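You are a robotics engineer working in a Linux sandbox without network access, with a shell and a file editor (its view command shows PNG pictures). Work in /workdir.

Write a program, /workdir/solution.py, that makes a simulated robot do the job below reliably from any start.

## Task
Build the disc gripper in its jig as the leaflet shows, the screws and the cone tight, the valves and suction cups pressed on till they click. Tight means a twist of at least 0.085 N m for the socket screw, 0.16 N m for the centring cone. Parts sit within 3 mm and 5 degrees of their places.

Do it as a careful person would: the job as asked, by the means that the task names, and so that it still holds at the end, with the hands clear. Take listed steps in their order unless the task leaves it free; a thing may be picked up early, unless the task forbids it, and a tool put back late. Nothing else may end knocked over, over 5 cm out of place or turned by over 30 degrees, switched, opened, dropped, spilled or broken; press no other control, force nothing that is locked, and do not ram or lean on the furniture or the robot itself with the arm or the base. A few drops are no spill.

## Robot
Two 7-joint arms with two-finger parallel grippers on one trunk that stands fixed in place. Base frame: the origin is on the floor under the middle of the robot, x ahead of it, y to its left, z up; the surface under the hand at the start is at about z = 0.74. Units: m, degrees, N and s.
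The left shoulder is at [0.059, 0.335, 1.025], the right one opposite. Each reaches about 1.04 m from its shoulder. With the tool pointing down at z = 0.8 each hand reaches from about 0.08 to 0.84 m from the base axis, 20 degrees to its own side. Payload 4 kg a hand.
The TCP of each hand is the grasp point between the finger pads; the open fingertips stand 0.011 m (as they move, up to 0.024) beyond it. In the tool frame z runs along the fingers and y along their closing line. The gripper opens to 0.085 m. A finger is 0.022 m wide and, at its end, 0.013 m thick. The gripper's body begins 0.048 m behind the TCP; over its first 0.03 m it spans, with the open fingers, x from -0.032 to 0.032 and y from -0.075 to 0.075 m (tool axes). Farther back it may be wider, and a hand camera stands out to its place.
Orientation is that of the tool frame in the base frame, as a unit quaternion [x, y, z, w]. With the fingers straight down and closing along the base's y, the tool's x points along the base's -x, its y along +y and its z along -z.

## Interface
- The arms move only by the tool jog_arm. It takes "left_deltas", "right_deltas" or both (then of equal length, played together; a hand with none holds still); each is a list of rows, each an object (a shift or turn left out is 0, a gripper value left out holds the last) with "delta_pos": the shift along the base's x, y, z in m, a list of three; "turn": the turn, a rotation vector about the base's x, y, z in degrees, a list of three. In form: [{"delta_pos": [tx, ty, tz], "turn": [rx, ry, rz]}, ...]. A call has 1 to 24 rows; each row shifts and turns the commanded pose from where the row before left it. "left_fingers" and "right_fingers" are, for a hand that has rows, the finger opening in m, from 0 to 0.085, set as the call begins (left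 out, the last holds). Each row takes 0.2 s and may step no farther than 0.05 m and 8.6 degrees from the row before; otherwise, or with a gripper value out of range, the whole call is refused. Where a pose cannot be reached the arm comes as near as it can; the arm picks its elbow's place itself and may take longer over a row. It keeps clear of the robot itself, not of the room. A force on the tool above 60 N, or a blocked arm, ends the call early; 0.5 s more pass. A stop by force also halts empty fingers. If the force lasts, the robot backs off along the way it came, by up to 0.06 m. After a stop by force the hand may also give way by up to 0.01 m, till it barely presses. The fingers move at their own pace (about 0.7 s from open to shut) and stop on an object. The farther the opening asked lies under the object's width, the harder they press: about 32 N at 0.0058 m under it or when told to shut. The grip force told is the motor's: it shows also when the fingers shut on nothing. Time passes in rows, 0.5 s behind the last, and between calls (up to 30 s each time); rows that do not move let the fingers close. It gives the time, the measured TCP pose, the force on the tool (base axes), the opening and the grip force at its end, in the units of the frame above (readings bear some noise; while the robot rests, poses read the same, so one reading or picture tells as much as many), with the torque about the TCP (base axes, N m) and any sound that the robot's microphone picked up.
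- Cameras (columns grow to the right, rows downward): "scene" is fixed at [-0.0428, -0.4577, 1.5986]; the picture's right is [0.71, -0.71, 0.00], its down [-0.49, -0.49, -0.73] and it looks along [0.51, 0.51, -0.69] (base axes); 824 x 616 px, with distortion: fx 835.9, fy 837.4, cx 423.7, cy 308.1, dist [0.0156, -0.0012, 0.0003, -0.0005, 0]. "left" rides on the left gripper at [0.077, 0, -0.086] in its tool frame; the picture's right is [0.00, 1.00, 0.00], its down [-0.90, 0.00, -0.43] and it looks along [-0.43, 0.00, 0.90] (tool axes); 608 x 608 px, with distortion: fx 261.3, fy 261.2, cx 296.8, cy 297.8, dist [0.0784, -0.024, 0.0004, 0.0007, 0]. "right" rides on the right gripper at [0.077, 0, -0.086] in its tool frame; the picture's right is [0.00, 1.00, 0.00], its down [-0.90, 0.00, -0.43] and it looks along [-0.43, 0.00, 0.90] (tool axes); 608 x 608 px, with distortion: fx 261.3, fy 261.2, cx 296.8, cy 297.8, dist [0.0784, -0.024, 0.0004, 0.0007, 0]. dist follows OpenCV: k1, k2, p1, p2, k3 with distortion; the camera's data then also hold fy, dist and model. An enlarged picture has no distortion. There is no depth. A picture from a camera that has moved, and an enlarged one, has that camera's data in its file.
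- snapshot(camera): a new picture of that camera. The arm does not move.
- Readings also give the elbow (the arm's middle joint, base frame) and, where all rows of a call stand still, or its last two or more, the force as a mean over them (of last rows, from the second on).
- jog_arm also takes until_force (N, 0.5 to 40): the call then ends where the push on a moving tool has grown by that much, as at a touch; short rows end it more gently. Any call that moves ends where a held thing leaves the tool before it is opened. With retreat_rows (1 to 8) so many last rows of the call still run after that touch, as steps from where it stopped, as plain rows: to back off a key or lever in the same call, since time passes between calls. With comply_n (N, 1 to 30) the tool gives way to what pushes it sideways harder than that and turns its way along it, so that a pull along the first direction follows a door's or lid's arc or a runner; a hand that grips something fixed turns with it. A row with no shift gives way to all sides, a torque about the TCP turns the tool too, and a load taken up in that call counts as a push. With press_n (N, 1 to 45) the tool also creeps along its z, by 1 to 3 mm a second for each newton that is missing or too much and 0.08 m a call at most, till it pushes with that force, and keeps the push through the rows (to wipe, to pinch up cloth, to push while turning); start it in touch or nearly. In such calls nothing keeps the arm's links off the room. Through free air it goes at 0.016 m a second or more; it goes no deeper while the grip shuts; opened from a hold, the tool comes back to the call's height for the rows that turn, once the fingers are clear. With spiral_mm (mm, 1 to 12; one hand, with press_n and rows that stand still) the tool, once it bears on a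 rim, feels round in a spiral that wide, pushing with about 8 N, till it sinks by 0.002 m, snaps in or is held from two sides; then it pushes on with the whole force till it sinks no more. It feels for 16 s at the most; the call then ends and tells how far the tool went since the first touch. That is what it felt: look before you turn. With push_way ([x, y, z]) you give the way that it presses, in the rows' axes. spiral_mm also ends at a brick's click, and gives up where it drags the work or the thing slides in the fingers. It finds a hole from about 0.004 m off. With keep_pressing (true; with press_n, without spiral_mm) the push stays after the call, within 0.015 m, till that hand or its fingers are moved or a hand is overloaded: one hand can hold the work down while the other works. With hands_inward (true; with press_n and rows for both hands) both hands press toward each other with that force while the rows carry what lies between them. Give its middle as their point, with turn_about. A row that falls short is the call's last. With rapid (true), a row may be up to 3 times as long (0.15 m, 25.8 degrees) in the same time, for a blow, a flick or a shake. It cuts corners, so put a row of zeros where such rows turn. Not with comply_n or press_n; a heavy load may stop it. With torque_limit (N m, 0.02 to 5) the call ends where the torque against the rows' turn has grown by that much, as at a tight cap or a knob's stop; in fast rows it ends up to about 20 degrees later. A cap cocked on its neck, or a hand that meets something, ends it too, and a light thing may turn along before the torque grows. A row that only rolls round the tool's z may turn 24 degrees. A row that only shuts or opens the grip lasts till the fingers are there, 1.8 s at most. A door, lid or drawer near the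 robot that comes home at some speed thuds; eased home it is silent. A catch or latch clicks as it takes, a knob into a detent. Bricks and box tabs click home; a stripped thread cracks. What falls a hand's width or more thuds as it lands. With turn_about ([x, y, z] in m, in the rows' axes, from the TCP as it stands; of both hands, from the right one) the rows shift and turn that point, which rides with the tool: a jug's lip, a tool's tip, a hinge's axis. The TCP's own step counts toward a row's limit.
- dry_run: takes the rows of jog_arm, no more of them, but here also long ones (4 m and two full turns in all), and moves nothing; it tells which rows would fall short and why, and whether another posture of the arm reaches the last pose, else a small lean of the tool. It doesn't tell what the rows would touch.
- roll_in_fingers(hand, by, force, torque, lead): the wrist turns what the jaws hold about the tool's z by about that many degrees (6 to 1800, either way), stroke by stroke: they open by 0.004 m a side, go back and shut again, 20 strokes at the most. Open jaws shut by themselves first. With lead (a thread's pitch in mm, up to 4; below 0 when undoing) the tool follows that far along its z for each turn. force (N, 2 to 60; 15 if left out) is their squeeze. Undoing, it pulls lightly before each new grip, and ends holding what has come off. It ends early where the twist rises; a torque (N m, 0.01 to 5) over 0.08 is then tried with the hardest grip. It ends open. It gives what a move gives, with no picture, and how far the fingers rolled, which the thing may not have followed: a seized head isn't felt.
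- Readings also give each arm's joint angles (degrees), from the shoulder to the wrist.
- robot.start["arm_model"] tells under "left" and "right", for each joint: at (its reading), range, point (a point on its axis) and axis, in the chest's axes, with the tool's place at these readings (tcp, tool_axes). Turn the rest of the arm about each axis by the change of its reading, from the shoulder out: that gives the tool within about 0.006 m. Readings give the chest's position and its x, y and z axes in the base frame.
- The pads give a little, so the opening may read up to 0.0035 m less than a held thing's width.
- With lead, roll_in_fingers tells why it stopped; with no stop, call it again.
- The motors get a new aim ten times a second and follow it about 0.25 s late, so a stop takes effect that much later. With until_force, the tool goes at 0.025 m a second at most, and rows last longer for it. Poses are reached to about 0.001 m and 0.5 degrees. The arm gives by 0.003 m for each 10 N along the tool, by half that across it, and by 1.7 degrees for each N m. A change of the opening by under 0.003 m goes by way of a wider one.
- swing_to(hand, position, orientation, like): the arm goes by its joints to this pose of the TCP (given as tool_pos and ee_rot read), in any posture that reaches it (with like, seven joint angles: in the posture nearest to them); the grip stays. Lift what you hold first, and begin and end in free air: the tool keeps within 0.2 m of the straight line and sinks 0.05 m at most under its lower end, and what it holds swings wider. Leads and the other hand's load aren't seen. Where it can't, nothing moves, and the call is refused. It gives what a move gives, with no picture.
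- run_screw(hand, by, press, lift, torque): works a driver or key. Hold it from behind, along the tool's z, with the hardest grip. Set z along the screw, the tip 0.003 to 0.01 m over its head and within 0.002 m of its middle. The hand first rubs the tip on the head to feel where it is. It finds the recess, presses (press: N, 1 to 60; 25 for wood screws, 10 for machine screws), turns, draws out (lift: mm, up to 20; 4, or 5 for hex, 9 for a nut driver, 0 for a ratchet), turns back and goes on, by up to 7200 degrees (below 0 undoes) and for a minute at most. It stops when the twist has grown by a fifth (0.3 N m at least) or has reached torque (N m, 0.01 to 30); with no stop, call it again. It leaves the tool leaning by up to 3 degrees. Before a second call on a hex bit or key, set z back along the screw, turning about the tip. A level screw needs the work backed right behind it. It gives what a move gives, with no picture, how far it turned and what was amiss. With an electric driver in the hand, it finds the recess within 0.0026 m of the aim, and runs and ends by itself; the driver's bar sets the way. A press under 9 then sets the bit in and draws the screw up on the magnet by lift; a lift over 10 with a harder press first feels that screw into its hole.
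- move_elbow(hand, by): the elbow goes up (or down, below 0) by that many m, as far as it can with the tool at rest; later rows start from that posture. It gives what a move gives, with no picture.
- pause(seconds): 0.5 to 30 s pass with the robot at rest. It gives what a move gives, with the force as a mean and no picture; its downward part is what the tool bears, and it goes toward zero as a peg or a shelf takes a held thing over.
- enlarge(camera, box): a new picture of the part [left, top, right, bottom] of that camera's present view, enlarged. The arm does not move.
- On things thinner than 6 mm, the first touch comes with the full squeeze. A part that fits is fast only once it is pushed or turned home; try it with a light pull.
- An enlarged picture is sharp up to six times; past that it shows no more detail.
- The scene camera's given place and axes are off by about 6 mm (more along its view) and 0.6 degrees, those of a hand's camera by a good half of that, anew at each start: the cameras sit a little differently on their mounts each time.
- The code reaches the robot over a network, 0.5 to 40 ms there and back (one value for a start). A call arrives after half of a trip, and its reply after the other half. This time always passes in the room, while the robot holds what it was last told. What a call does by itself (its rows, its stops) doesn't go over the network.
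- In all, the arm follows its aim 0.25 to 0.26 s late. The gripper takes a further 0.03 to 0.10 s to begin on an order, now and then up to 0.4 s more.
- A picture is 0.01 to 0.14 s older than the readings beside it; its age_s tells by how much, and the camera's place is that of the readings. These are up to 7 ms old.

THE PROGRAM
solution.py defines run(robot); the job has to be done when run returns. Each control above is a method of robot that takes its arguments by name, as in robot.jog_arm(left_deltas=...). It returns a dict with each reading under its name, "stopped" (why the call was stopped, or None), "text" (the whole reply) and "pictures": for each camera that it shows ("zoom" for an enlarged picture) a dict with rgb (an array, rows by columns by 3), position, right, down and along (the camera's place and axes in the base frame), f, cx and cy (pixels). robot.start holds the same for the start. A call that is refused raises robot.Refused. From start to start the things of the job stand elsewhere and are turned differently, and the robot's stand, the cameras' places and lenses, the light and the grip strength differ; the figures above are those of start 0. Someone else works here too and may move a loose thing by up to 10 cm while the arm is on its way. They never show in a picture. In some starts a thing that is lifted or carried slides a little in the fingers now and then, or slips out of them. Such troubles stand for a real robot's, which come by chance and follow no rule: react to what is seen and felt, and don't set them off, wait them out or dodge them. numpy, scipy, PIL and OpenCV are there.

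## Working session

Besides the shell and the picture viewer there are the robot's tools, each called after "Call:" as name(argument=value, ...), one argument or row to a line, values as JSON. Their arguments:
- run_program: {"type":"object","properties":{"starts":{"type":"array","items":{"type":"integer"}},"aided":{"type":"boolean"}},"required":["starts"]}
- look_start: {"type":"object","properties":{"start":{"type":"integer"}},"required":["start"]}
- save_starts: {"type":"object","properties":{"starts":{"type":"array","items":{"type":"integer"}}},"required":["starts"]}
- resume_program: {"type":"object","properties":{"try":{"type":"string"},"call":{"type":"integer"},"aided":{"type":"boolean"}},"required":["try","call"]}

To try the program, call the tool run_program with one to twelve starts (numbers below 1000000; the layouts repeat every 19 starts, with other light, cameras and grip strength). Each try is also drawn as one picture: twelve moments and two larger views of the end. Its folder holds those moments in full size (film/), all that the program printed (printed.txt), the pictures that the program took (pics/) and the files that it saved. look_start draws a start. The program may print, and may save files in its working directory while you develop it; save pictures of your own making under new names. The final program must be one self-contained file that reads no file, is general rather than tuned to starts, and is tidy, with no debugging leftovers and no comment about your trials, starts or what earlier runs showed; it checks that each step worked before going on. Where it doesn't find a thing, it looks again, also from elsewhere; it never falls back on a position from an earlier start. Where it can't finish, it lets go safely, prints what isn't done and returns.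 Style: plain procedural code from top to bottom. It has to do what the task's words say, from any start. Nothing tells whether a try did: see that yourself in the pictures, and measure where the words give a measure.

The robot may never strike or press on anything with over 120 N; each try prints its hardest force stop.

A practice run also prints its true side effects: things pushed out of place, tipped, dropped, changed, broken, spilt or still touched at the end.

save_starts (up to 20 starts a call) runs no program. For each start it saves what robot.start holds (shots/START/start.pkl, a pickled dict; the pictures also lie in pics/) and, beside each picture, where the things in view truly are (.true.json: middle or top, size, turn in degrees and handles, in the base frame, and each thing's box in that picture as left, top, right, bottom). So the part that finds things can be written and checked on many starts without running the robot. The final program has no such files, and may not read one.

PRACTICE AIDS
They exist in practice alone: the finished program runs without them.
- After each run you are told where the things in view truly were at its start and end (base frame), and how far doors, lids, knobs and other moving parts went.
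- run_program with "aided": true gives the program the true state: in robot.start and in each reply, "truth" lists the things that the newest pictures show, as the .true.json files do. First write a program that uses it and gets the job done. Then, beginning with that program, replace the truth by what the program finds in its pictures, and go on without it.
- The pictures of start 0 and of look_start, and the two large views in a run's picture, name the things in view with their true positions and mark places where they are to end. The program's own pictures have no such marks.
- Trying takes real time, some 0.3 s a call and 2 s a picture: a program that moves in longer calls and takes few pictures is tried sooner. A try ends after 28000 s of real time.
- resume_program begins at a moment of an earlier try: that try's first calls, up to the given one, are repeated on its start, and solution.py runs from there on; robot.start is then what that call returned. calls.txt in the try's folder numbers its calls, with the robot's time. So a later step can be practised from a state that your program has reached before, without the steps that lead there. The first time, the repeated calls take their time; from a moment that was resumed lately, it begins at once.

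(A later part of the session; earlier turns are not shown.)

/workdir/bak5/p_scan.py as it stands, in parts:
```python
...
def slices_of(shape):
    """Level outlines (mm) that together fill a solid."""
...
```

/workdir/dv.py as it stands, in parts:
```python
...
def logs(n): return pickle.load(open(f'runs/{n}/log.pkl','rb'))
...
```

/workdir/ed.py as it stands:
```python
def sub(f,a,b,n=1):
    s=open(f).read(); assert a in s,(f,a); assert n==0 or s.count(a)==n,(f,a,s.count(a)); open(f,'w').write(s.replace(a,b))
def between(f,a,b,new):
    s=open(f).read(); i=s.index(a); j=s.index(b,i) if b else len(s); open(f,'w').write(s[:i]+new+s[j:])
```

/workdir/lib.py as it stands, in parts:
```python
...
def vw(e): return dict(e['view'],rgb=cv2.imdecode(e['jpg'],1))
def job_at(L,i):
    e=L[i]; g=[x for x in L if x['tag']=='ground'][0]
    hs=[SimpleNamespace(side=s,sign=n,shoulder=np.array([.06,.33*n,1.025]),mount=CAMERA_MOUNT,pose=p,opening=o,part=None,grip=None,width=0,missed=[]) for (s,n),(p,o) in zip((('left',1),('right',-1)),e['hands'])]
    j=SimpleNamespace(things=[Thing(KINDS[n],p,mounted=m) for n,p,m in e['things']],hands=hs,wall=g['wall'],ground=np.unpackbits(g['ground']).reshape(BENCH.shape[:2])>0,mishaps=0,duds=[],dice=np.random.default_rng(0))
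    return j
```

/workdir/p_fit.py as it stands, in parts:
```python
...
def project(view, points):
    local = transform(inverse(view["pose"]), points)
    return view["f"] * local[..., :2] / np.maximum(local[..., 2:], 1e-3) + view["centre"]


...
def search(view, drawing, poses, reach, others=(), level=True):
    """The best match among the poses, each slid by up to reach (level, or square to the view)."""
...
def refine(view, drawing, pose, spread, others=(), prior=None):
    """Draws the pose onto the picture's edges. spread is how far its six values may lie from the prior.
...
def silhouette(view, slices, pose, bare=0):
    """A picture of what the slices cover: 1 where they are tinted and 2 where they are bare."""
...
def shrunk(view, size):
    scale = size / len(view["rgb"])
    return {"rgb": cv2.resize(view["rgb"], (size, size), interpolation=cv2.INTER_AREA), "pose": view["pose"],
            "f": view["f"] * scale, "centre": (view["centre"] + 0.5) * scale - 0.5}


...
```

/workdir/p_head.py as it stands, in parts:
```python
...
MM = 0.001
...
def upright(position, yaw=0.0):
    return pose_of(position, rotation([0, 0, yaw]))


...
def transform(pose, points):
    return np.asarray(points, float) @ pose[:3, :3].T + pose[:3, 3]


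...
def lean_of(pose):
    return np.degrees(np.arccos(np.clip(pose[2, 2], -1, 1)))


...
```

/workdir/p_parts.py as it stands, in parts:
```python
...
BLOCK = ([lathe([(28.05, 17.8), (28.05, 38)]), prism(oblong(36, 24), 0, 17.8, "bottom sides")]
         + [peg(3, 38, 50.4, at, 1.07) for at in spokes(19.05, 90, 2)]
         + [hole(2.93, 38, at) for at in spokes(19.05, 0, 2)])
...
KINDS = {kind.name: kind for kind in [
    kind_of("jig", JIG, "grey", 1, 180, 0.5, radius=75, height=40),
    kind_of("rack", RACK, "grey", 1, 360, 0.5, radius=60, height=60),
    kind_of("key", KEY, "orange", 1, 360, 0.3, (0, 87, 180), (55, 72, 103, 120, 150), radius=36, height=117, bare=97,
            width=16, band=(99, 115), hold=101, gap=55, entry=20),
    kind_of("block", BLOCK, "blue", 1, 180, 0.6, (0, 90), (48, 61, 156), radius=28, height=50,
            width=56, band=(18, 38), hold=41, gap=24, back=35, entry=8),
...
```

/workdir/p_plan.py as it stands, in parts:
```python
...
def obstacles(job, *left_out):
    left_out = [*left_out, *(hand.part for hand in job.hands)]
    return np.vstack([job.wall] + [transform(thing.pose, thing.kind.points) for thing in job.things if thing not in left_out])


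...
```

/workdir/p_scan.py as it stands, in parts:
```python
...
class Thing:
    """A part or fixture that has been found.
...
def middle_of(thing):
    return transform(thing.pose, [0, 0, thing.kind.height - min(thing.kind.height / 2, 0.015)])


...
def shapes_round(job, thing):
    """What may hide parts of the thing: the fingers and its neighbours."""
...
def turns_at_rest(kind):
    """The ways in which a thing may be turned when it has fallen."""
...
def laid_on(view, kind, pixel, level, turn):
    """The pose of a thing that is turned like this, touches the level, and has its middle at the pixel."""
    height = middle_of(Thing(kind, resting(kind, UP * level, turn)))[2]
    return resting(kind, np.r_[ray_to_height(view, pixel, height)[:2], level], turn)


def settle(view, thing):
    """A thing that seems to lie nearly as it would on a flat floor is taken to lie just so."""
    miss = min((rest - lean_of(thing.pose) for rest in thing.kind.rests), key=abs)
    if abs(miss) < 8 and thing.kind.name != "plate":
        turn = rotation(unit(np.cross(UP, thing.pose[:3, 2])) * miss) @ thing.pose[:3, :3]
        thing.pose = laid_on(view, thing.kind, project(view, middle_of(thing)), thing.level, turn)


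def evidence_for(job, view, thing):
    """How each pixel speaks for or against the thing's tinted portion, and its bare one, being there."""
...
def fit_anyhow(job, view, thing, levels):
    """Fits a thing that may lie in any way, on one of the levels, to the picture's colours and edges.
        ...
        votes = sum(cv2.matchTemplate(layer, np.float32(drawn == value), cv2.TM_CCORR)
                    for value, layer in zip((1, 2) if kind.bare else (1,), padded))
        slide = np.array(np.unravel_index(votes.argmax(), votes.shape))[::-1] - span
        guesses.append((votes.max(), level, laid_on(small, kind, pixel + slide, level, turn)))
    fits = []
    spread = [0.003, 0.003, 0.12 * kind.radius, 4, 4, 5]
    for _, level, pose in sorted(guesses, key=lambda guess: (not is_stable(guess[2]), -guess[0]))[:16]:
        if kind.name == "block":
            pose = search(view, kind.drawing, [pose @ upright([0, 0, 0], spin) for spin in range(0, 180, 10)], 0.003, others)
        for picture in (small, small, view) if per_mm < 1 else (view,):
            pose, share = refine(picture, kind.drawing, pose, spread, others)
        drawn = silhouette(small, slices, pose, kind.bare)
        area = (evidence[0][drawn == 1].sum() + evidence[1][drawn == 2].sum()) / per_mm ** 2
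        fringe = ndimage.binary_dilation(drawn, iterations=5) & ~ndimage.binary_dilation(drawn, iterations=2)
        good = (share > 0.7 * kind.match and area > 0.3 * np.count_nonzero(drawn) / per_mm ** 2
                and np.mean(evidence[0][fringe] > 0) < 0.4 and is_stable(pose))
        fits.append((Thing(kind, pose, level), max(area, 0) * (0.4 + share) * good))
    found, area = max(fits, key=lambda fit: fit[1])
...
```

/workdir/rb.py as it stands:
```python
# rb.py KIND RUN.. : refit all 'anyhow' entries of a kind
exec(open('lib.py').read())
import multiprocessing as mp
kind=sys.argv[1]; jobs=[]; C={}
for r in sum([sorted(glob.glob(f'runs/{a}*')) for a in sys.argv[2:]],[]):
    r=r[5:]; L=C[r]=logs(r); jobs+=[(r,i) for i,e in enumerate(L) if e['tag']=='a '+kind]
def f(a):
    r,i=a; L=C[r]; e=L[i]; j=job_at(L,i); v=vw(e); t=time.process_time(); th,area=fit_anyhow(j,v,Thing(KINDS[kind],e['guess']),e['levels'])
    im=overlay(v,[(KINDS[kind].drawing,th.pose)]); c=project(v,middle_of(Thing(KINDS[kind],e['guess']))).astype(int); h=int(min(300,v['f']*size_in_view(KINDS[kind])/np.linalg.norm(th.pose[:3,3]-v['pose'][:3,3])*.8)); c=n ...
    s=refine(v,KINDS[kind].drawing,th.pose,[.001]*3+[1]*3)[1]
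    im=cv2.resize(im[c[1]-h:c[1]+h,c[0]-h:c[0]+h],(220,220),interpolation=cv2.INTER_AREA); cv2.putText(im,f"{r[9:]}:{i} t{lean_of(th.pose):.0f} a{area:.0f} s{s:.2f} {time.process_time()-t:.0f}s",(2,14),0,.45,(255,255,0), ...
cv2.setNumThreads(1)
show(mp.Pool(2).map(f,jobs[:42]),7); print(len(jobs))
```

```bash
cd /workdir; cat p_arm.py p_plan.py; cat lib.py; cat rep.py
```

```text
# ---------------------------------------------------------------- moving the arms

TABLE = 0.74
DOWN = rotation([0, 180, 0])
CAMERA_MOUNT = pose_of([0.0766, 0, -0.0866], rotation([0, -25.5, 0]) @ rotation([0, 0, 90]))
LENS = np.array([[261.3, 0, 296.8], [0, 261.2, 297.8], [0, 0, 1]])
DISTORTION = np.array([0.0784, -0.024, 0.0004, 0.0007, 0])
WRIST_TO_TCP = 0.3095
UPPER_ARM, FOREARM = 0.421, 0.314
ARM_LENGTH = 0.724
HOVER = 0.045
LEANS = (0, 12, -12, 24, -24)
STEEP_LEANS = (0, 15, -15, 35, -35, 45, 55)
LEAST_ROOM = 0.0007
GIVE = 0.00055
KEY_LENGTH = 0.107
RECESS = 0.0043
LEAD = 0.001
SCREW_TORQUE = 0.16
CONE_TORQUE = 0.25


class Trouble(Exception):
    """A step did not go as planned, and may be tried again."""


class Refusal(Trouble):
    """The robot has refused a call, and nothing has moved."""


class GiveUp(Exception):
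    """The job cannot be finished."""


def forget(job, part):
    """Strikes the part off the list of known things, so that it is looked for again."""
    job.things.remove(part)
    job.last_seen = middle_of(part)


def lost(job, part, what):
    """A place that has come to nothing twice is passed over in the search, till all others have been tried."""
    forget(job, part)
    job.duds.append(job.last_seen)
    return Trouble(f"the {part.kind.name} {what}")


def tool_pose(position, yaw, lean=(0, 0, 0)):
    return pose_of(position, rotation(lean) @ rotation([0, 0, yaw]) @ DOWN)


def tool_lean(pose):
    return unit(np.cross(-UP, pose[:3, 2])) * (180 - lean_of(pose))


def wrist_of(pose):
    return pose[:3, 3] - WRIST_TO_TCP * pose[:3, 2]


def bearing(hand, position):
    return np.degrees(np.arctan2(position[1] - hand.shoulder[1], position[0] - hand.shoulder[0]))


def wrist_roll(hand, pose):
    """How far the tool is turned from the middle of the wrist's travel."""
    yaw = yaw_of(pose_of(turn=rotation(-tool_lean(pose)) @ pose[:3, :3]))
    return wrap(yaw - bearing(hand, wrist_of(pose)) - 160 * hand.sign)


def tool_yaw(hand, pose):
    """The tool's yaw, counted on through the wrist's travel."""
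    return wrist_roll(hand, pose) + bearing(hand, wrist_of(pose)) + 160 * hand.sign


def stretch(hand, pose):
    return np.linalg.norm(wrist_of(pose) - hand.shoulder)


def wrist_bend(hand, pose):
    """The angle between forearm and fingers, with the elbow up."""
    length, line = stretch(hand, pose), unit(wrist_of(pose) - hand.shoulder)
    along = (FOREARM ** 2 + length ** 2 - UPPER_ARM ** 2) / (2 * length * FOREARM)
    forearm = line * along - unit(UP - line[2] * line) * np.sqrt(1 - along ** 2)
    return np.degrees(np.arccos(forearm @ pose[:3, 2]))


def read_pose(reply, side):
    return pose_of(reply[side + "_tool_pos"], Rotation.from_quat(reply[side + "_ee_rot"]).as_matrix())


def new_hand(reply, side):
    """pose: where the hand was sent. readings: how many readings that belief rests on. missed: poses it fell short of."""
    sign = 1 if side == "left" else -1
    return SimpleNamespace(side=side, sign=sign, shoulder=np.array([0.06, 0.33 * sign, 1.025]), mount=CAMERA_MOUNT,
                           pose=read_pose(reply, side), readings=0, missed=[],
                           opening=reply[side + "_opening"], part=None, grip=None, width=0)


def blend_in(hand, reading):
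    """Weighs a noisy reading against where the hand was sent."""
    change = difference(reading, hand.pose)
    far_off = np.linalg.norm(change[:3]) > 4.5 * MM or np.linalg.norm(change[3:]) > 1.5
    hand.readings = 1 if far_off else hand.readings + 1
    hand.pose = nudged(hand.pose, change / np.repeat([hand.readings, min(hand.readings, 2)], 3))


def command(job, hand, control, moves=True, /, **arguments):
    """Runs one of the robot's controls and takes in the hand's readings."""
    try:
        reply = job.reply = getattr(job.robot, control)(**arguments)
    except job.robot.Refused as refusal:
        hand.pose, hand.readings = read_pose(job.reply, hand.side), 0
        raise Refusal(f"the robot refused a move: {refusal}")
    reading = read_pose(reply, hand.side)
    if "until_force" in arguments and "row's line" in reply["text"]:
        hand.pose, hand.readings = at_height(hand.pose, reading[2, 3]), 1
    elif reply["stopped"] or control != "jog_arm" or "press_n" in arguments or "out of reach" in reply["text"]:
        hand.pose, hand.readings = reading, 0
    elif moves and np.linalg.norm(reply[hand.side + "_force"]) < 3:
        blend_in(hand, reading)
    hand.opening = reply[hand.side + "_opening"]
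    job.clicked |= "snap" in reply["text"]
    if hand.part and (hand.opening < hand.width - 0.005 or "left the tool" in reply["text"]):
        part, hand.part = hand.part, None
        part.pose = hand.pose @ hand.grip
        raise lost(job, part, "has slipped from the fingers")
    return reply


def poses_between(hand, start, end, shares):
    yaws = tool_yaw(hand, start), tool_yaw(hand, end)
    if np.linalg.norm(difference(end, start)[3:]) < 20 and abs(wrist_roll(hand, start)) > 170:
        yaws = yaws[0], yaws[0] + wrap(yaws[1] - yaws[0])
    return [tool_pose((1 - s) * start[:3, 3] + s * end[:3, 3], (1 - s) * yaws[0] + s * yaws[1],
                      (1 - s) * tool_lean(start) + s * tool_lean(end)) for s in shares]


def rows_through(hand, corners, step):
    """Rows that lead through the poses, easing in and out of each leg, rounded as the robot rounds them."""
    poses = [hand.pose]
    for end in corners:
        sketch = poses_between(hand, poses[-1], end, np.linspace(0, 1, 5))
        legs = np.array([difference(b, a) for a, b in zip(sketch, sketch[1:])])
        size = 4 * max(np.linalg.norm(legs[:, :3], axis=1).max() / step, np.linalg.norm(legs[:, 3:], axis=1).max() / 8)
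        count = int(np.ceil(size))
        paces = np.r_[0.5, np.ones(count - 1), 0.5] if count > 2 else np.ones(count)
        poses += poses_between(hand, poses[-1], end, np.cumsum(paces) / max(paces.sum(), 1))
    rows, reached = [], hand.pose
    for pose in poses[1:]:
        change = difference(pose, reached)
        rows.append(np.r_[change[:3].round(4), change[3:].round(1)])
        reached = nudged(reached, rows[-1])
    return rows


def move(job, hand, *corners, step=0.035, fingers=None, rest=1, **options):
    """Moves through the poses in straight lines. Tells whether a touch that it felt for has stopped it."""
    changes = rows_through(hand, corners, step) + [np.zeros(6)] * rest
    if fingers is not None:
        options[hand.side + "_fingers"] = float(fingers)
    for first in range(0, len(changes), 24):
        batch = changes[first:first + 24]
        for change in batch:
            hand.pose = nudged(hand.pose, change)
        options[hand.side + "_deltas"] = [{"delta_pos": c[:3].tolist(), "turn": c[3:].tolist()} for c in batch]
        if command(job, hand, "jog_arm", np.any(batch), **options)["stopped"]:
            if not options.keys() & {"until_force", "press_n", "torque_limit"}:
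                raise Trouble(f"the {hand.side} arm was stopped: {job.reply['stopped']}")
            return True
        if "out of reach" in job.reply["text"]:
            break
    return False


def set_fingers(job, hand, opening):
    move(job, hand, fingers=opening, rest=5)
    return hand.opening


# ---------------------------------------------------------------- looking with a hand's camera

def enlarged(job, hand, box):
    """What a picture shows is measured from the hand's pose, so later readings may hardly change that pose."""
    hand.readings = max(hand.readings, 20)
    picture = job.robot.enlarge(camera=hand.side, box=[int(round(v)) for v in box])["pictures"]["zoom"]
    return {"rgb": np.asarray(picture["rgb"]), "f": picture["f"], "centre": np.array([picture["cx"], picture["cy"]]),
            "pose": hand.pose @ hand.mount}


def view_of(job, hand, point, radius):
    """An enlarged picture of what lies within the radius of the point."""
    local = transform(inverse(hand.pose @ hand.mount), point)
    pixel = cv2.projectPoints(local[None], np.zeros(3), np.zeros(3), LENS, DISTORTION)[0].ravel()
    half = np.clip(LENS[0, 0] * radius / local[2], 50, 300)
    u, v = np.clip(pixel, half, 608 - half)
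    return enlarged(job, hand, (u - half, v - half, u + half, v + half))


def pad_edges(opening):
    """The sharp edges of both finger pads, in the tool frame (mm)."""
    ends = []
    for side in (-1, 1):
        face, joint, back = (side * (opening / 2 + depth) for depth in (0.08, 1.66, 6.72))
        ends += [((11, y, -12.7), (11, y, 18)) for y in (face, joint, back)]
        ends += [((11, face, -13.7), (11, back, -13.7)), ((10, face, -13.7), (-10, face, -13.7)),
                 ((-11, face, -13.7), (-11, joint + side, -13.7)), ((-11, face, -12.7), (-11, face, 18)),
                 ((10, face + side / 2, 21.96), (10, back - side / 2, 21.96))]
    return [strokes(*ends)]


def calibrate(job, hand):
    """Finds how the camera really sits on the hand, from a picture of the hand's own pads."""
    set_fingers(job, hand, 0.03)
    view = view_of(job, hand, transform(hand.pose, [0, 0, 0.003]), 0.029)
    view["pose"] = CAMERA_MOUNT
    pads = pad_edges(30.26)
    depths = [pose_of(CAMERA_MOUNT[:3, 2] * depth * MM) for depth in range(-12, 13)]
    seen, share = refine(view, pads, search(view, pads, depths, 0.009, level=False), [0.003] * 3 + [0.5] * 3)
    if share > 0.8:
        hand.mount = pose_of(turn=rotation([0, -0.12, 0])) @ inverse(seen) @ CAMERA_MOUNT
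    return share > 0.8


# ---------------------------------------------------------------- keeping clear of things

def fingertip(opening):
    """How far the fingertips stand beyond the TCP."""
    return (24 - 13 * (min(opening, 0.085) / 0.085) ** 2.8) * MM


def hand_boxes(opening):
    """The hand as boxes that reach up without end: x from, x to, half the width, lowest z (tool frame)."""
    half = opening / MM / 2
    return MM * np.array([(-11, 11, half + 13, fingertip(opening) / MM), (-11, 11, half + 17, 0),
                          (-20, 20, half + 33, -16), (-20, 20, 77, -34), (-32, 32, 77, -46), (-57, 101, 22, -76),
                          (-38, 38, 77, -76), (-57, 84, 48, -135)])


def hand_shapes(opening):
    """The hand as a drawing, for what it hides from its camera."""
    half = opening / MM / 2
    sides = [(22, half, half + 7, -16, fingertip(opening) / MM), (22, half + 7, half + 18, -40, fingertip(opening) / MM - 7),
             (36, half + 8, half + 36, -45, -14), (40, 0.5 * half + 2, 77, -100, -32)]
    return [prism(oblong(40, 80), -100, -46)] + [
        prism(oblong(size, outer - inner, (0, side * (inner + outer) / 2)), bottom, top)
        for size, inner, outer, bottom, top in sides for side in (-1, 1)]


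def pad_height(pose, opening):
    """The height of the pads' lowest corner."""
    return transform(pose, [(x, 0, fingertip(opening)) for x in (-0.011, 0.011)])[:, 2].min()


def obstacles(job, *left_out):
    left_out = [*left_out, *(hand.part for hand in job.hands)]
    return np.vstack([job.wall] + [transform(thing.pose, thing.kind.points) for thing in job.things if thing not in left_out])


def apart_from(points, kind, pose):
    """The points, less those of the pin or the hole that a part in this pose sits on."""
    return points[np.linalg.norm(points[:, :2] - pose[:2, 3], axis=1) > min(kind.radius, 0.03) + 0.001]


def surroundings(job, part):
    """What a hand must keep clear of when it takes the part."""
    points = obstacles(job, part)
    points = points[points[:, 2] > part.level + 0.002]
    return apart_from(points, part.kind, part.pose) if part.level > TABLE else points


def clearance(points, pose, opening, part=None, grip=None):
    """The least distance from the hand, and the part in it, to the points."""
    local = transform(inverse(pose), points[np.abs(points[:, :2] - pose[:2, 3]).max(1) < 0.25])
    boxes = hand_boxes(opening)
    if part is not None:
        x, y, z = transform(grip, part.kind.points).T
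        boxes = np.vstack([boxes, (x.min(), x.max(), np.abs(y).max(), z.max())])
    x, y, z = local.T[:, :, None]
    gaps = np.stack([np.maximum(boxes[:, 0] - x, x - boxes[:, 1]), np.abs(y) - boxes[:, 2], z - boxes[:, 3]])
    return (np.linalg.norm(np.maximum(gaps, 0), axis=0) + np.minimum(gaps.max(0), 0)).min(initial=0.05)


def in_sight(points, pose, point):
    """Whether the camera of a hand in this pose has a free view of the point."""
    line = transform(pose, CAMERA_MOUNT[:3, 3]) - point
    along = (points - point) @ unit(line)
    aside = np.linalg.norm(points - point - along[:, None] * unit(line), axis=1)
    return not np.any((along > 0.03) & (along < np.linalg.norm(line)) & (aside < 0.013))


def within_reach(hand, *poses):
    """Whether the arm's joints allow the poses, clear of the trunk and of the other arm."""
    def allowed(pose):
        wrist = wrist_of(pose)
        return ((0.27 if lean_of(pose) > 150 else 0.33) < stretch(hand, pose) < ARM_LENGTH
                and lean_of(pose) > 121 and pose[2, 0] > -0.66
                and abs(wrist_roll(hand, pose)) < 152 and wrist_bend(hand, pose) < 106
                and wrist[0] > 0.2 and np.hypot(wrist[0] - 0.2, wrist[1] + 0.4 * hand.sign) > 0.25
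                and all((np.abs(difference(pose, other)) > [0.03] * 3 + [20] * 3).any() for other in hand.missed))

    return all(allowed(pose) for pose in poses)


def backed_off(pose, distance=HOVER):
    """The pose drawn back from its work: straight up, or along the fingers if they lean far."""
    return shifted(pose, distance * (UP if lean_of(pose) > 150 else -pose[:3, 2]))


def drawn_in(hand, pose, x_limit):
    """The pose, brought toward the shoulder till it is within reach and no farther ahead than x_limit."""
    inward = unit((hand.shoulder - pose[:3, 3]) * [1, 1, 0]) * 0.005
    for _ in range(60):
        if stretch(hand, pose) > ARM_LENGTH or pose[0, 3] > x_limit:
            pose = shifted(pose, inward)
    return pose


def route(job, hand, target, opening):
    """Corners of a low path to the target that passes over all that stands on the bench."""
    points = obstacles(job)
    carried = transform(hand.grip, hand.part.kind.points) if hand.part else np.zeros((1, 3))
    lowest = TABLE + 0.06 + max(fingertip(0), *(-(carried @ pose[2, :3]).min() for pose in (hand.pose, target)))
    best = (-np.inf, None)
    for height in lowest + np.arange(0, 0.2, 0.012):
        for x_limit in (np.inf, job.wall[:, 0].min(initial=9) - 0.13):
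            ends = [at_height(pose, max(height, pose[2, 3])) for pose in (hand.pose, target)]
            corners = [drawn_in(hand, ends[0], np.inf), drawn_in(hand, ends[0], x_limit),
                       drawn_in(hand, ends[1], x_limit), drawn_in(hand, ends[1], np.inf)]
            room = np.inf
            for start, end in zip(corners, corners[1:]):
                count = int(np.linalg.norm(end[:3, 3] - start[:3, 3]) / 0.02
                            + abs(tool_yaw(hand, end) - tool_yaw(hand, start)) / 12) + 2
                for pose in poses_between(hand, start, end, np.linspace(0, 1, count)):
                    room = min(room, clearance(points, pose, opening, hand.part, hand.grip))
            if room > best[0] + 0.002:
                best = (room, corners + [target])
            if best[0] > 0.012:
                return best[1]
    return best[1]


def has_strayed(job, hand):
    """Whether shoulder or wrist have gone through their straight poses, and so work near the ends of their travel."""
    joints = job.reply[hand.side + "_joint angles"]
    return joints[1] < -15 or abs(joints[2]) > 80 or joints[5] < 0 and lean_of(hand.pose) > 150


def restore_posture(job, hand):
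    """Brings the arm back to its usual posture, in free air."""
    high = at_height(hand.pose, max(hand.pose[2, 3], 1.02))
    move(job, hand, drawn_in(hand, at_height(hand.pose, max(hand.pose[2, 3], 0.92)), np.inf), drawn_in(hand, high, 0.45))
    usual = [-5, 20, -30, 95, 10, 70, 120] if hand.side == "left" else [-30, 25, -55, 95, 22, 72, 150]
    for x, y, z, yaw in ((0.45, 0.3, 1.05, 30), (0.5, 0.1, 1.1, 160), (0.45, 0.5, 1.15, 100)):
        pose = tool_pose([x, y * hand.sign, z], yaw * hand.sign)
        try:
            return command(job, hand, "swing_to", hand=hand.side, position=pose[:3, 3].tolist(),
                           orientation=Rotation.from_matrix(pose[:3, :3]).as_quat().tolist(), like=usual)
        except Refusal:
            move(job, hand, pose)


def travel(job, hand, target, fingers=None):
    """Takes the hand to the target, after the other hand has made room."""
    for other in job.hands:
        if other is not hand and np.linalg.norm(other.pose[:3, 3] - parked(other)[:3, 3]) > 0.02 \
                and np.abs(parked(hand) - target).max() > 1e-6:
            travel(job, other, parked(other))
    for attempt in range(2):
        if attempt or hand.part is None and has_strayed(job, hand):
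            restore_posture(job, hand)
        opening = hand.opening if fingers is None else max(hand.opening, fingers)
        corners = route(job, hand, target, opening)
        if fingers is not None and clearance(obstacles(job), hand.pose, opening) < 0.005:
            move(job, hand, corners[0], rest=0)
        move(job, hand, *corners, fingers=fingers, step=0.025 if hand.part else 0.04)
        miss = difference(hand.pose, target)
        awkward = not attempt and hand.part is None and target[2, 3] < 0.97 and has_strayed(job, hand)
        if np.linalg.norm(miss[:3]) < 0.006 and np.linalg.norm(miss[3:]) < 1.5 and not awkward:
            return
    hand.missed.append(target)
    raise Trouble(f"the {hand.side} arm does not reach {target[:3, 3].round(3)}")


def parked(hand):
    return tool_pose([0.4, 0.53 * hand.sign, 0.98], 75 * hand.sign)
import pickle,sys,time,glob
from PIL import Image
for f in "p_head.py p_draw.py p_parts.py p_fit.py p_arm.py p_plan.py p_scan.py p_job.py".split(): exec(open(f).read())
exec(open('dv.py').read().split("exec(open(f).read())\n")[1])
def vw(e): return dict(e['view'],rgb=cv2.imdecode(e['jpg'],1))
def job_at(L,i):
    e=L[i]; g=[x for x in L if x['tag']=='ground'][0]
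    hs=[SimpleNamespace(side=s,sign=n,shoulder=np.array([.06,.33*n,1.025]),mount=CAMERA_MOUNT,pose=p,opening=o,part=None,grip=None,width=0,missed=[]) for (s,n),(p,o) in zip((('left',1),('right',-1)),e['hands'])]
    j=SimpleNamespace(things=[Thing(KINDS[n],p,mounted=m) for n,p,m in e['things']],hands=hs,wall=g['wall'],ground=np.unpackbits(g['ground']).reshape(BENCH.shape[:2])>0,mishaps=0,duds=[],dice=np.random.default_rng(0))
    return j
# rep.py RUN... : anomalies of whole runs
import sys,re,glob
nums=lambda s:[float(x) for x in re.findall(r'-?\d+\.?\d*(?:e-?\d+)?',s)]
for r in sum([sorted(glob.glob(f'runs/{a}*')) for a in sys.argv[1:]],[]):
    try: T=open(r+'/trace.txt').read().split('\n')
    except: continue
    o=[]; t=0; cur=''; strokes=miss=0; low={}; scans=0
    for i,l in enumerate(T):
        w=l.split()
        if l.startswith('#'):
            t=w[1]; c=w[0]
            if 'spiral' in l: o.append('spiral')
            if 'torque_limit' in l and 'torque_limit' not in T[i-1]: strokes+=1
            if ' swin ' in l: o.append(f'SWING{c}')
            m=re.search(r"heard: ([^']*)",l)
            if m and m.group(1)!='snap': o.append(f'HEARD({m.group(1)}){c}')
            if 'out of reach' in l: o.append(f'OOR{c}')
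            m=re.search(r"press_n': (\d+)",l)
            if m and int(m.group(1))>20: o.append('p'+m.group(1))
        elif l.startswith('=='):
            n=nums(l); s=f"|{w[1]}" if w[1]!=cur else '|'; cur=w[1]
            o.append(s+(f"({w[2][2]},room {n[0]},{n[1]},lean {n[2]:.0f})" if len(n)>3 and (min(n[:2])<2 or n[2]) else ' None' if len(n)<3 else ''))
        elif w[:1] in(['measure'],['grip']):
            n=nums(l); k=w[0][0]+w[1]; low[k]=min(low.get(k,9),n[-1])
            if 'UNSEEN' in l or max(map(abs,n[1:4]))>(3 if w[0]=='measure' else 1.8) or w[0]=='grip' and max(map(abs,n[4:7]))>4: o.append(f"{k}:{n[0]:.0f}{n[1:7] if w[0]=='grip' else n[1:4]}{n[-1]}{' UNSEEN' if 'UNSEEN' in l else ''}".replace(' ','').replace('UNSEEN',' UNSEEN'))
        elif w[:1]==['head']: miss+=1; low['head']=min(low.get('head',9),nums(l)[-1])
        elif w[:1]==['tip']: low['tip']=min(low.get('tip',9),nums(l)[-1]); tipz=nums(l)[3]
        elif w[:1]==['handle'] and ('UNSEEN' in l or abs(nums(l)[3]-101)>4): o.append(l.strip().replace(' ','_'))
        elif w[:1]==['scan']: scans+=1
        elif w[:1]==['calib'] and 'False' in l: o.append(l)
        elif w[:1]==['anyhow'] or l.startswith('=h'): o.append('<'+' '.join(w).replace('anyhow ','').replace('[ ','[')+'>')
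        elif 'TROUBLE' in l: o.append(f'\n  !!{c} {t} {l[11:]}')
    print(r[5:],f't={t} scans {scans} strokes {strokes}/{miss}',' '.join(o)); print('   low:',*[f'{k}={v}' for k,v in low.items() if v<.66])
```

```bash
cd /workdir; cat > ed12.py <<'E'
from ed import *
sub('p_parts.py','1, 180, 0.6, (0, 90), (48, 61, 156),','1, 180, 0.5, (0, 90), (42, 58, 156),')
sub('p_scan.py','''            pose = search(view, kind.drawing, [pose @ upright([0, 0, 0], spin) for spin in range(0, 180, 10)], 0.003, others)
''','''            spun = [pose @ upright([0, 0, 0], spin) for spin in range(-40, 50, 10)]
            pose = search(view, kind.drawing, spun, 0.003, others)
''')
E
python3 ed12.py; time OMP_NUM_THREADS=1 python3 rb.py block 037
```

```text
43
real	4m35.832s
user	7m15.258s
sys	0m8.035s
```

View /tmp/a.png

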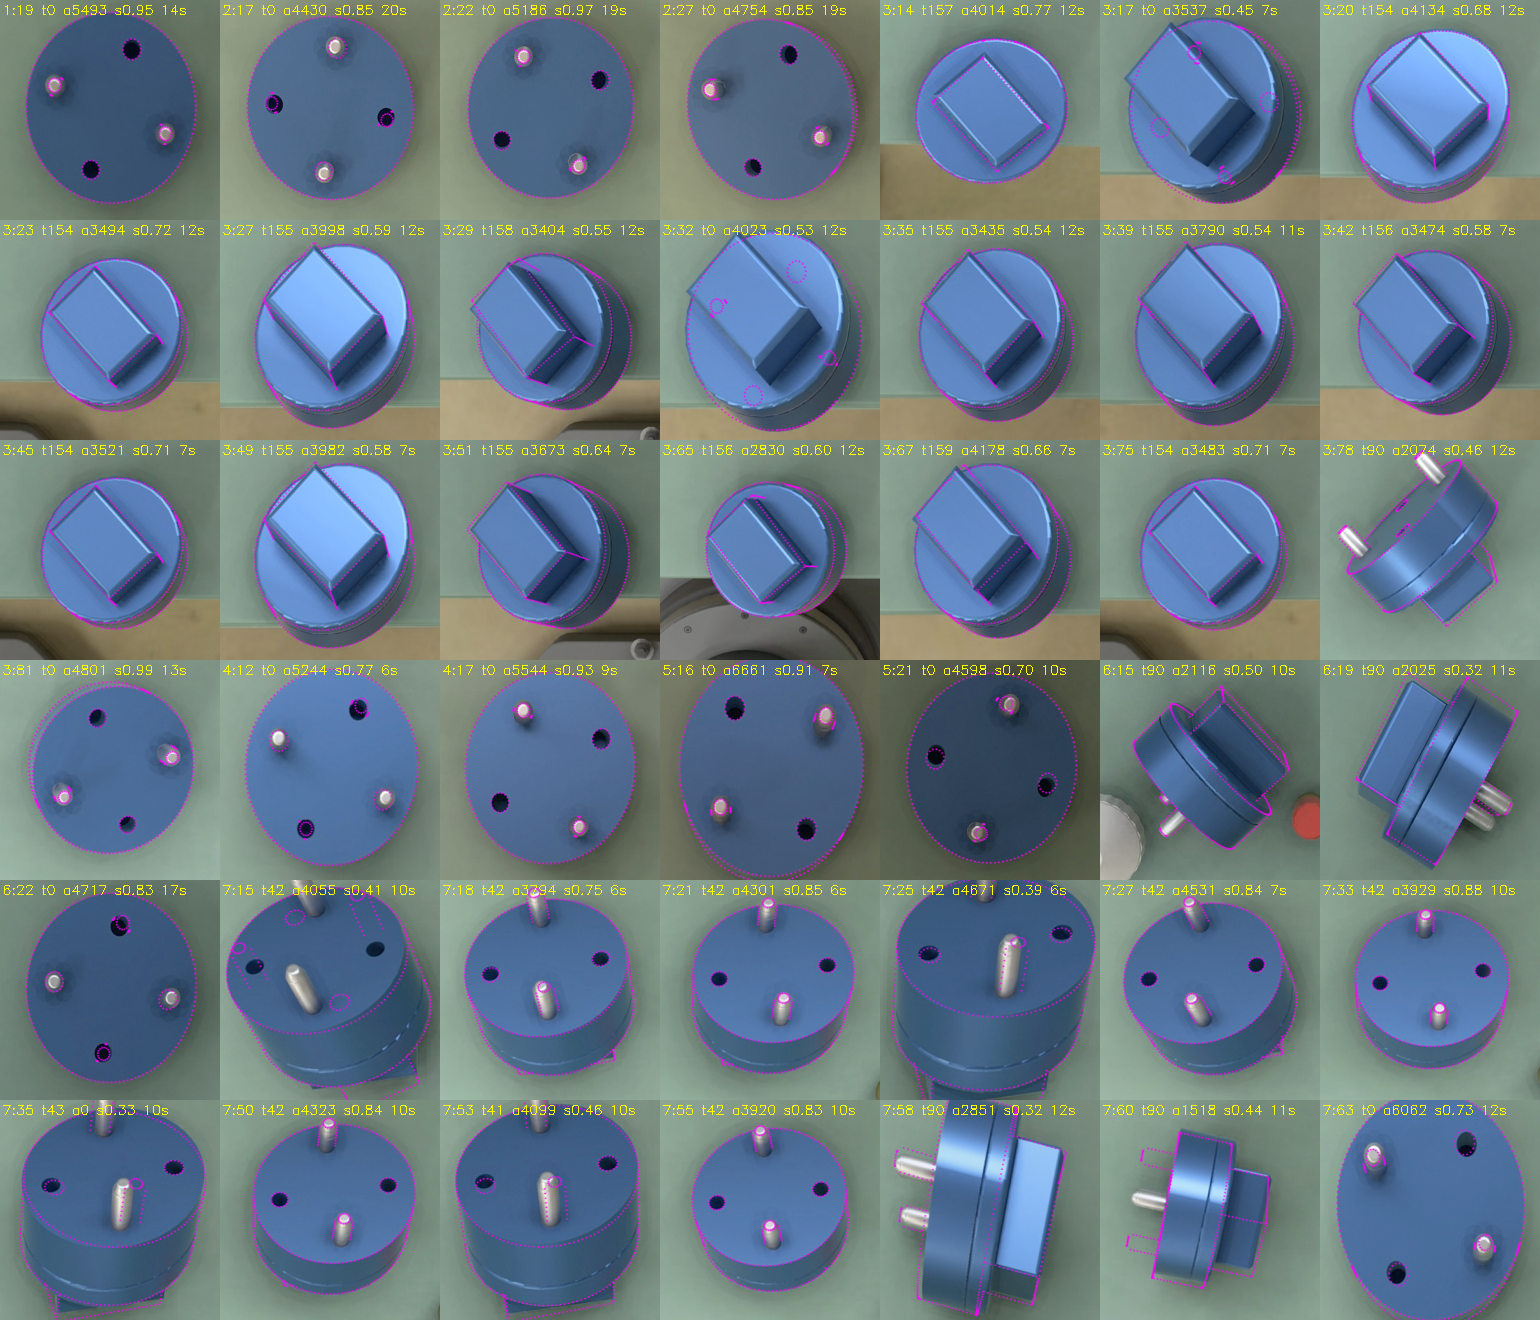

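```bash
cd /workdir; cat p_fit.py; cat > /tmp/t.py <<'E'
exec(open('lib.py').read())
K=KINDS['block']
for r,i in [('037','2:17'),('037','4:12'),('037','5:21'),('037','6:22'),('037','7:63'),('037','1:19')]:
    s,i=i.split(':'); r=[x for x in glob.glob('runs/037*') if x.endswith('_'+s) or x.endswith('t'+s)][0][5:]; L=logs(r); i=int(i); e=L[i]; j=job_at(L,i); v=vw(e)
    th,area=fit_anyhow(j,v,Thing(K,e['guess']),e['levels'])
    print(r,i,e['levels'],[round(refine(v,K.drawing,th.pose@upright([0,0,0],sp),[.003,.003,.003,4,4,5])[1],2) for sp in (0,90)],[round(refine(v,K.drawing,th.pose@upright([0,0,0],sp),[.003,.003,1e-5,.01,.01,5])[1],2) for sp in (0,90)])
E
ls runs | tail -3; OMP_NUM_THREADS=1 python3 /tmp/t.py
```

```text
# ---------------------------------------------------------------- fitting a drawing to a picture

def hidden_by(drawing, points, eye):
    """Which points (mm, in the drawing's frame) its solids hide from the eye."""
    steps = np.r_[np.arange(0.6, 14, 0.6), np.arange(14, 60, 1.5), np.arange(60, 280, 5)]
    probes = points[:, None] + unit(eye - points)[:, None] * steps[:, None]
    hidden = np.zeros(len(points), bool)
    for shape in drawing:
        if "stencil" not in shape:
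            continue
        if "profile" in shape:
            flat = np.stack([np.linalg.norm(probes[..., :2] - shape["at"], axis=-1), probes[..., 2]], -1)
            level = True
        else:
            flat = probes[..., :2]
            level = (probes[..., 2] > shape["bottom"] + 0.15) & (probes[..., 2] < shape["top"] - 0.15)
        mask, low, cell = shape["stencil"]
        index = np.clip(np.round((flat - low) / cell).astype(int), 0, np.array(mask.shape[::-1]) - 1)
        hidden |= (mask[index[..., 1], index[..., 0]] & level).any(1)
    return hidden


def edges_of(drawing, eye, spacing):
    """Points and directions (mm) along the drawing's creases and along its outlines as seen from the eye."""
    points, ways, lines = [], [], []
    for shape in drawing:
        lines += shape.get("lines", [])
        for radius, z in shape.get("rings", []):
            around = spokes(1.0, 3, max(16, int(2 * np.pi * radius / spacing)))
            points.append(np.c_[shape["at"] + radius * around, np.full(len(around), z)])
            ways.append(np.c_[-around[:, 1], around[:, 0], np.zeros(len(around))])
        if "profile" in shape:
            toward = eye[:2] - shape["at"]
            for (r0, z0), (r1, z1) in zip(shape["profile"][:-1], shape["profile"][1:]):
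                if z1 - z0 < 1.5:
                    continue
                grazing = (r0 + (r1 - r0) / (z1 - z0) * (eye[2] - z0)) / (np.linalg.norm(toward) + 1e-9)
                for side in (-1, 1) if abs(grazing) < 1 else ():
                    angle = np.arctan2(toward[1], toward[0]) + side * np.arccos(grazing)
                    out = np.array([np.cos(angle), np.sin(angle)])
                    lines.append((np.r_[shape["at"] + r0 * out, z0], np.r_[shape["at"] + r1 * out, z1]))
        if "hull" in shape:
            rays = unit(shape["hull"] - eye)
            flat = rays @ np.linalg.svd(rays.mean(0, keepdims=True))[2].T
            rim = shape["hull"][cv2.convexHull(np.float32(flat[:, 1:] / flat[:, :1]), returnPoints=False).ravel()]
            lines += zip(rim, np.roll(rim, 1, 0))
        if "corners" in shape:
            for a, b in zip(shape["corners"], np.roll(shape["corners"], 1, 0)):
                for level in ("top", "bottom"):
                    if level in shape["edges"]:
                        lines.append((np.r_[a, shape[level]], np.r_[b, shape[level]]))
                if "sides" in shape["edges"]:
                    lines.append((np.r_[a, shape["bottom"]], np.r_[a, shape["top"]]))
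    for a, b in lines:
        count = max(1, int(np.linalg.norm(b - a) / spacing))
        points.append(a + np.outer((np.arange(count) + 0.5) / count, b - a))
        ways.append(np.tile(unit(b - a), (count, 1)))
    return np.vstack(points), np.vstack(ways)


def project(view, points):
    local = transform(inverse(view["pose"]), points)
    return view["f"] * local[..., :2] / np.maximum(local[..., 2:], 1e-3) + view["centre"]


def ray_to_height(view, pixels, z):
    flat = (np.asarray(pixels, float) - view["centre"]) / view["f"]
    rays = np.concatenate([flat, np.ones_like(flat[..., :1])], -1) @ view["pose"][:3, :3].T
    return view["pose"][:3, 3] + rays * (z - view["pose"][2, 3]) / np.minimum(rays[..., 2:], -1e-3)


def in_picture(view, pixels, border=3):
    return ((pixels > border) & (pixels < np.array(view["rgb"].shape[1::-1]) - 1 - border)).all(-1)


def log_brightness(view, points):
    pixels = project(view, points).astype(np.float32)
    return np.log(cv2.remap(view["rgb"], pixels[..., 0], pixels[..., 1], cv2.INTER_LINEAR).mean(2) + 8)


def seen_edges(view, drawing, pose, others, spacing):
    """The drawing's edge points and directions (m, own frame) that should show in the view."""
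    eye = view["pose"][:3, 3]
    local_eye = transform(inverse(pose), eye) / MM
    points, ways = edges_of(drawing, local_eye, spacing)
    placed = transform(pose, points * MM)
    keep = in_picture(view, project(view, placed))
    keep[keep] = ~hidden_by(drawing, points[keep], local_eye)
    for other, other_pose in others:
        back = inverse(other_pose)
        keep[keep] = ~hidden_by(other, transform(back, placed[keep]) / MM, transform(back, eye) / MM)
    return points[keep] * MM, ways[keep]


def pixels_and_normals(view, pose, points, ways):
    pixels = project(view, transform(pose, points))
    along = unit(project(view, transform(pose, points + 0.1 * MM * ways)) - pixels)
    return pixels, np.stack([-along[:, 1], along[:, 0]], 1)


def slopes_of(rgb, blur):
    """Colour gradients across and down the picture, relative to the brightness nearby."""
    smooth = cv2.GaussianBlur(rgb.astype(np.float32), (0, 0), blur)
    level = cv2.GaussianBlur(smooth.mean(2), (0, 0), 8 * blur)[..., None] + 20
    return [cv2.Sobel(smooth, cv2.CV_32F, *order) * (blur / 8) / level for order in ((1, 0), (0, 1))]


def edge_maps(view, shrink):
    """For twelve directions, how much each place of the shrunk picture looks like an edge across it."""
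    small = cv2.resize(view["rgb"], None, fx=1 / shrink, fy=1 / shrink, interpolation=cv2.INTER_AREA)
    across, down = slopes_of(small, 0.9)
    strengths = [np.linalg.norm(across * np.cos(a) + down * np.sin(a), axis=2) for a in np.arange(12) * np.pi / 12]
    strengths = np.array([s / (s + 0.04) for s in strengths])
    return strengths - np.roll(strengths, 6, 0)


def search(view, drawing, poses, reach, others=(), level=True):
    """The best match among the poses, each slid by up to reach (level, or square to the view)."""
    sketch = seen_edges(view, drawing, poses[0], (), 3.0)[0]
    if not len(sketch):
        return poses[0]
    middle = transform(poses[0], sketch.mean(0))
    depth = transform(inverse(view["pose"]), middle)[2]
    per_mm = view["f"] * MM / depth
    shrink = max(1, int(round(per_mm * 0.4)))
    span = int(reach / MM * per_mm / shrink) + 1
    maps = np.pad(edge_maps(view, shrink), ((0, 0), (span, span), (span, span)))
    best = (-np.inf, poses[0], np.zeros(2))
    for pose in poses:
        points, ways = seen_edges(view, drawing, pose, others, min(4.0 * shrink / per_mm, len(sketch) / 100))
        pixels, normals = pixels_and_normals(view, pose, points, ways)
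        bins = np.round(np.arctan2(normals[:, 1], normals[:, 0]) / np.pi * 12).astype(int) % 12
        votes = np.zeros((2 * span + 1, 2 * span + 1), np.float32)
        for direction, (u, v) in zip(bins, ((pixels + 0.5) / shrink).astype(int)):
            window = maps[direction, v:v + 2 * span + 1, u:u + 2 * span + 1]
            if window.shape == votes.shape:
                votes += window
        votes /= len(points) + 10
        if votes.max() > best[0]:
            v, u = np.unravel_index(votes.argmax(), votes.shape)
            best = (votes.max(), pose, np.array([u - span, v - span], float) * shrink)
    _, pose, slide = best
    if level:
        return shifted(pose, ray_to_height(view, project(view, middle) + slide, middle[2]) - middle)
    return shifted(pose, view["pose"][:3, :2] @ slide * depth / view["f"])


def refine(view, drawing, pose, spread, others=(), prior=None):
    """Draws the pose onto the picture's edges. spread is how far its six values may lie from the prior.

    Gives the pose and the share of the expected edges that were found in place.
    """
    if "slopes" not in view:
        view["slopes"] = slopes_of(view["rgb"], 1.2)
    prior = pose if prior is None else prior
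    spread = np.asarray(spread, float)
    per_mm = view["f"] * MM / np.linalg.norm(pose[:3, 3] - view["pose"][:3, 3])
    share = 0.0
    for stage, width in enumerate((max(4.0, 0.9 * per_mm), max(3.0, 0.55 * per_mm), 3.0, 2.5, 2.5)):
        if stage in (0, 2):
            points, ways = seen_edges(view, drawing, pose, others, max(0.4, 4.0 / per_mm))
        if len(points) < 12:
            return pose, 0.0
        pixels, normals = pixels_and_normals(view, pose, points, ways)
        offsets = np.arange(-int(2 * width), int(2 * width) + 1) * 0.75
        line = (pixels[:, None] + normals[:, None] * offsets[:, None]).astype(np.float32)
        across, down = (cv2.remap(s, line[..., 0], line[..., 1], cv2.INTER_LINEAR) for s in view["slopes"])
        nu, nv = normals[:, 0, None, None], normals[:, 1, None, None]
        strength = np.linalg.norm(across * nu + down * nv, axis=2)
        askew = np.linalg.norm(down * nu - across * nv, axis=2)
        inner = strength[:, 1:-1]
        peaks = (inner >= strength[:, :-2]) & (inner > strength[:, 2:]) & (inner > 1.5 * askew[:, 1:-1])
        worth = peaks * inner / (inner + 0.03)
        pick = np.argmax(worth * np.exp(-0.5 * (offsets[1:-1] / width) ** 2), 1)
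        rows = np.arange(len(points))
        before, at, after = strength[rows, pick], strength[rows, pick + 1], strength[rows, pick + 2]
        found = offsets[pick + 1] + 0.375 * np.clip((after - before) / (2 * at - before - after + 1e-9), -1, 1)
        worth = worth[rows, pick]
        steps = np.diag([1e-5] * 3 + [0.01] * 3)
        moves = np.stack([((project(view, transform(nudged(pose, s), points)) - pixels) * normals).sum(1) / s.sum()
                          for s in steps], 1) * spread
        start, change = difference(pose, prior) / spread, np.zeros(6)
        for _ in range(6):
            weights = 0.3 * worth / (1 + ((found - moves @ change) / (0.3 * width)) ** 2) ** 2
            normal = moves.T @ (moves * weights[:, None]) + np.eye(6)
            change = np.linalg.solve(normal, moves.T @ (weights * found) - start)
        pose = nudged(pose, change * spread)
        share = np.mean((worth > 0.2) & (np.abs(found - moves @ change) < max(1.3, 0.2 * per_mm)))
    return pose, share


def refine_from_round(view, drawing, pose, step, spread, others=()):
    """The best of the fits that begin at the pose and a step to each side of it, for things with close edges."""
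    starts = [pose @ pose_of([x * step, y * step, 0]) for x, y in product((0, -1, 1), repeat=2)]
    return max((refine(view, drawing, start, spread, others) for start in starts), key=lambda fit: fit[1])


def silhouette(view, slices, pose, bare=0):
    """A picture of what the slices cover: 1 where they are tinted and 2 where they are bare."""
    picture = np.zeros(view["rgb"].shape[:2], np.uint8)
    pixels = np.round(project(view, transform(pose, np.vstack(slices) * MM)) * 16).astype(np.int32)
    outlines = np.split(pixels, np.cumsum([len(outline) for outline in slices[:-1]]))
    heights = np.array([outline[0, 2] for outline in slices]) * MM
    for index in np.argsort(-np.abs(heights - transform(inverse(pose), view["pose"][:3, 3])[2])):
        cv2.fillPoly(picture, [outlines[index]], 2 if heights[index] < bare else 1, shift=4)
    return picture


def shrunk(view, size):
    scale = size / len(view["rgb"])
    return {"rgb": cv2.resize(view["rgb"], (size, size), interpolation=cv2.INTER_AREA), "pose": view["pose"],
            "f": view["f"] * scale, "centre": (view["centre"] + 0.5) * scale - 0.5}


def tints_of(rgb, pixel_size, shown=True):
    """Where the picture shows the green mat, and where it shows each other tint.

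    Black is what is much darker than all round it and, unlike a shadow, no wider than a screw.
    """
    red, green, blue = np.moveaxis(np.log(rgb + 6.0), -1, 0)
    greenness, warmth = green - (red + blue) / 2, red - blue
    mat = shown & (greenness > 0.09) & (warmth < 0.4)
    if mat.any():
        warmth = warmth - np.median(warmth[mat])
        mat = shown & (greenness > 0.58 * np.median(greenness[mat])) & (np.abs(warmth) < 0.35)
    grey = np.hypot(2 * greenness, warmth - 0.05) < 0.42
    tint = np.select([grey, warmth < 0, greenness < -0.16 * warmth], ["grey", "blue", "red"], "orange")
    tints = {name: shown & ~mat & (tint == name) for name in ("grey", "blue", "red", "orange")}
    brightness = rgb.mean(2)
    around = ndimage.grey_closing(brightness, round(0.018 / pixel_size) | 1)
    return mat, {**tints, "black": shown & (brightness < 0.62 * np.minimum(around, np.median(brightness[mat | ~mat.any()])))}
037_start5
037_start6
037_start7
037_start2 17 [0.74] [np.float64(0.85), np.float64(0.99)] [np.float64(0.83), np.float64(0.99)]
037_start4 12 [0.74] [np.float64(0.83), np.float64(0.95)] [np.float64(0.51), np.float64(0.66)]
037_start5 21 [0.74] [np.float64(0.72), np.float64(0.71)] [np.float64(0.99), np.float64(0.68)]
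037_start6 22 [0.74] [np.float64(0.84), np.float64(1.0)] [np.float64(0.79), np.float64(0.98)]
037_start7 63 [0.74] [np.float64(0.94), np.float64(0.74)] [np.float64(0.95), np.float64(0.74)]
037_start1 19 [0.74] [np.float64(0.95), np.float64(0.79)] [np.float64(0.94), np.float64(0.77)]
```

```bash
cd /workdir; cat > ed13.py <<'E'
from ed import *
between('p_scan.py','def fit_anyhow(','def size_in_view','''def spun_to_fit(view, pose, spread, others):
    """Finds how the block is turned about its axis. Its outline tells little of that, and its pins look like its holes."""
    pose = search(view, BLOCK, [pose @ upright([0, 0, 0], spin) for spin in range(-40, 50, 10)], 0.003, others)
    fits = [refine(view, BLOCK, pose @ upright([0, 0, 0], spin), spread, others) for spin in (0, 90)]
    return max(fits, key=lambda fit: fit[1])[0]


def fit_anyhow(job, view, thing, levels):
    """Fits a thing that may lie in any way, on one of the levels, to the picture's colours and edges.

    Gives the thing as it seems to lie and the area (mm2) that speaks for it, which is 0 if the fit is poor.
    """
    kind, others = thing.kind, shapes_round(job, thing)
    per_mm, distance = min(1.0, 0.03 / kind.radius), np.linalg.norm(middle_of(thing) - view["pose"][:3, 3])
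    small = shrunk(view, int(len(view["rgb"]) * per_mm * distance / view["f"] / MM))
    evidence, slices = evidence_for(job, small, thing), slices_of(kind.drawing, 1 / per_mm)
    span = int(min(0.012 + 0.7 * kind.radius, 0.033) / MM * per_mm)
    padded = [np.pad(layer, span) for layer in evidence]
    guesses, pixel, props = [], project(small, middle_of(thing)), cKDTree(obstacles(job, thing))

    def is_stable(pose):
        propped = props.query(transform(pose, kind.points))[0].min() < 0.01
        return kind.name != "key" or propped or min(abs(lean_of(pose) - rest) for rest in kind.rests) < 8

    for level, turn in product(levels, turns_at_rest(kind)):
        drawn = silhouette(small, slices, laid_on(small, kind, pixel, level, turn), kind.bare)
        votes = sum(cv2.matchTemplate(layer, np.float32(drawn == value), cv2.TM_CCORR)
                    for value, layer in zip((1, 2) if kind.bare else (1,), padded))
        slide = np.array(np.unravel_index(votes.argmax(), votes.shape))[::-1] - span
        guesses.append((votes.max(), level, laid_on(small, kind, pixel + slide, level, turn)))
    fits = []
    spread = [0.003, 0.003, 0.12 * kind.radius, 4, 4, 5]
    for _, level, pose in sorted(guesses, key=lambda guess: (not is_stable(guess[2]), -guess[0]))[:16]:
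        if kind.name == "block":
            pose = spun_to_fit(view, pose, spread, others)
        for picture in (small, small, view) if per_mm < 1 else (view,):
            pose, share = refine(picture, kind.drawing, pose, spread, others)
        drawn = silhouette(small, slices, pose, kind.bare)
        area = (evidence[0][drawn == 1].sum() + evidence[1][drawn == 2].sum()) / per_mm ** 2
        fringe = ndimage.binary_dilation(drawn, iterations=5) & ~ndimage.binary_dilation(drawn, iterations=2)
        good = (share > 0.7 * kind.match and area > 0.3 * np.count_nonzero(drawn) / per_mm ** 2
                and np.mean(evidence[0][fringe] > 0) < 0.4 and is_stable(pose))
        fits.append((Thing(kind, pose, level), max(area, 0) * (0.4 + share) * good))
    found, area = max(fits, key=lambda fit: fit[1])
    settle(view, found)
    found.doubtful = kind.name == "screw" and abs(lean_of(found.pose) - 90) > 60
    return found, area


''')
E
python3 ed13.py; time OMP_NUM_THREADS=1 python3 rb.py block 037
```

```text
43
real	6m33.675s
user	11m14.866s
sys	0m10.091s
```

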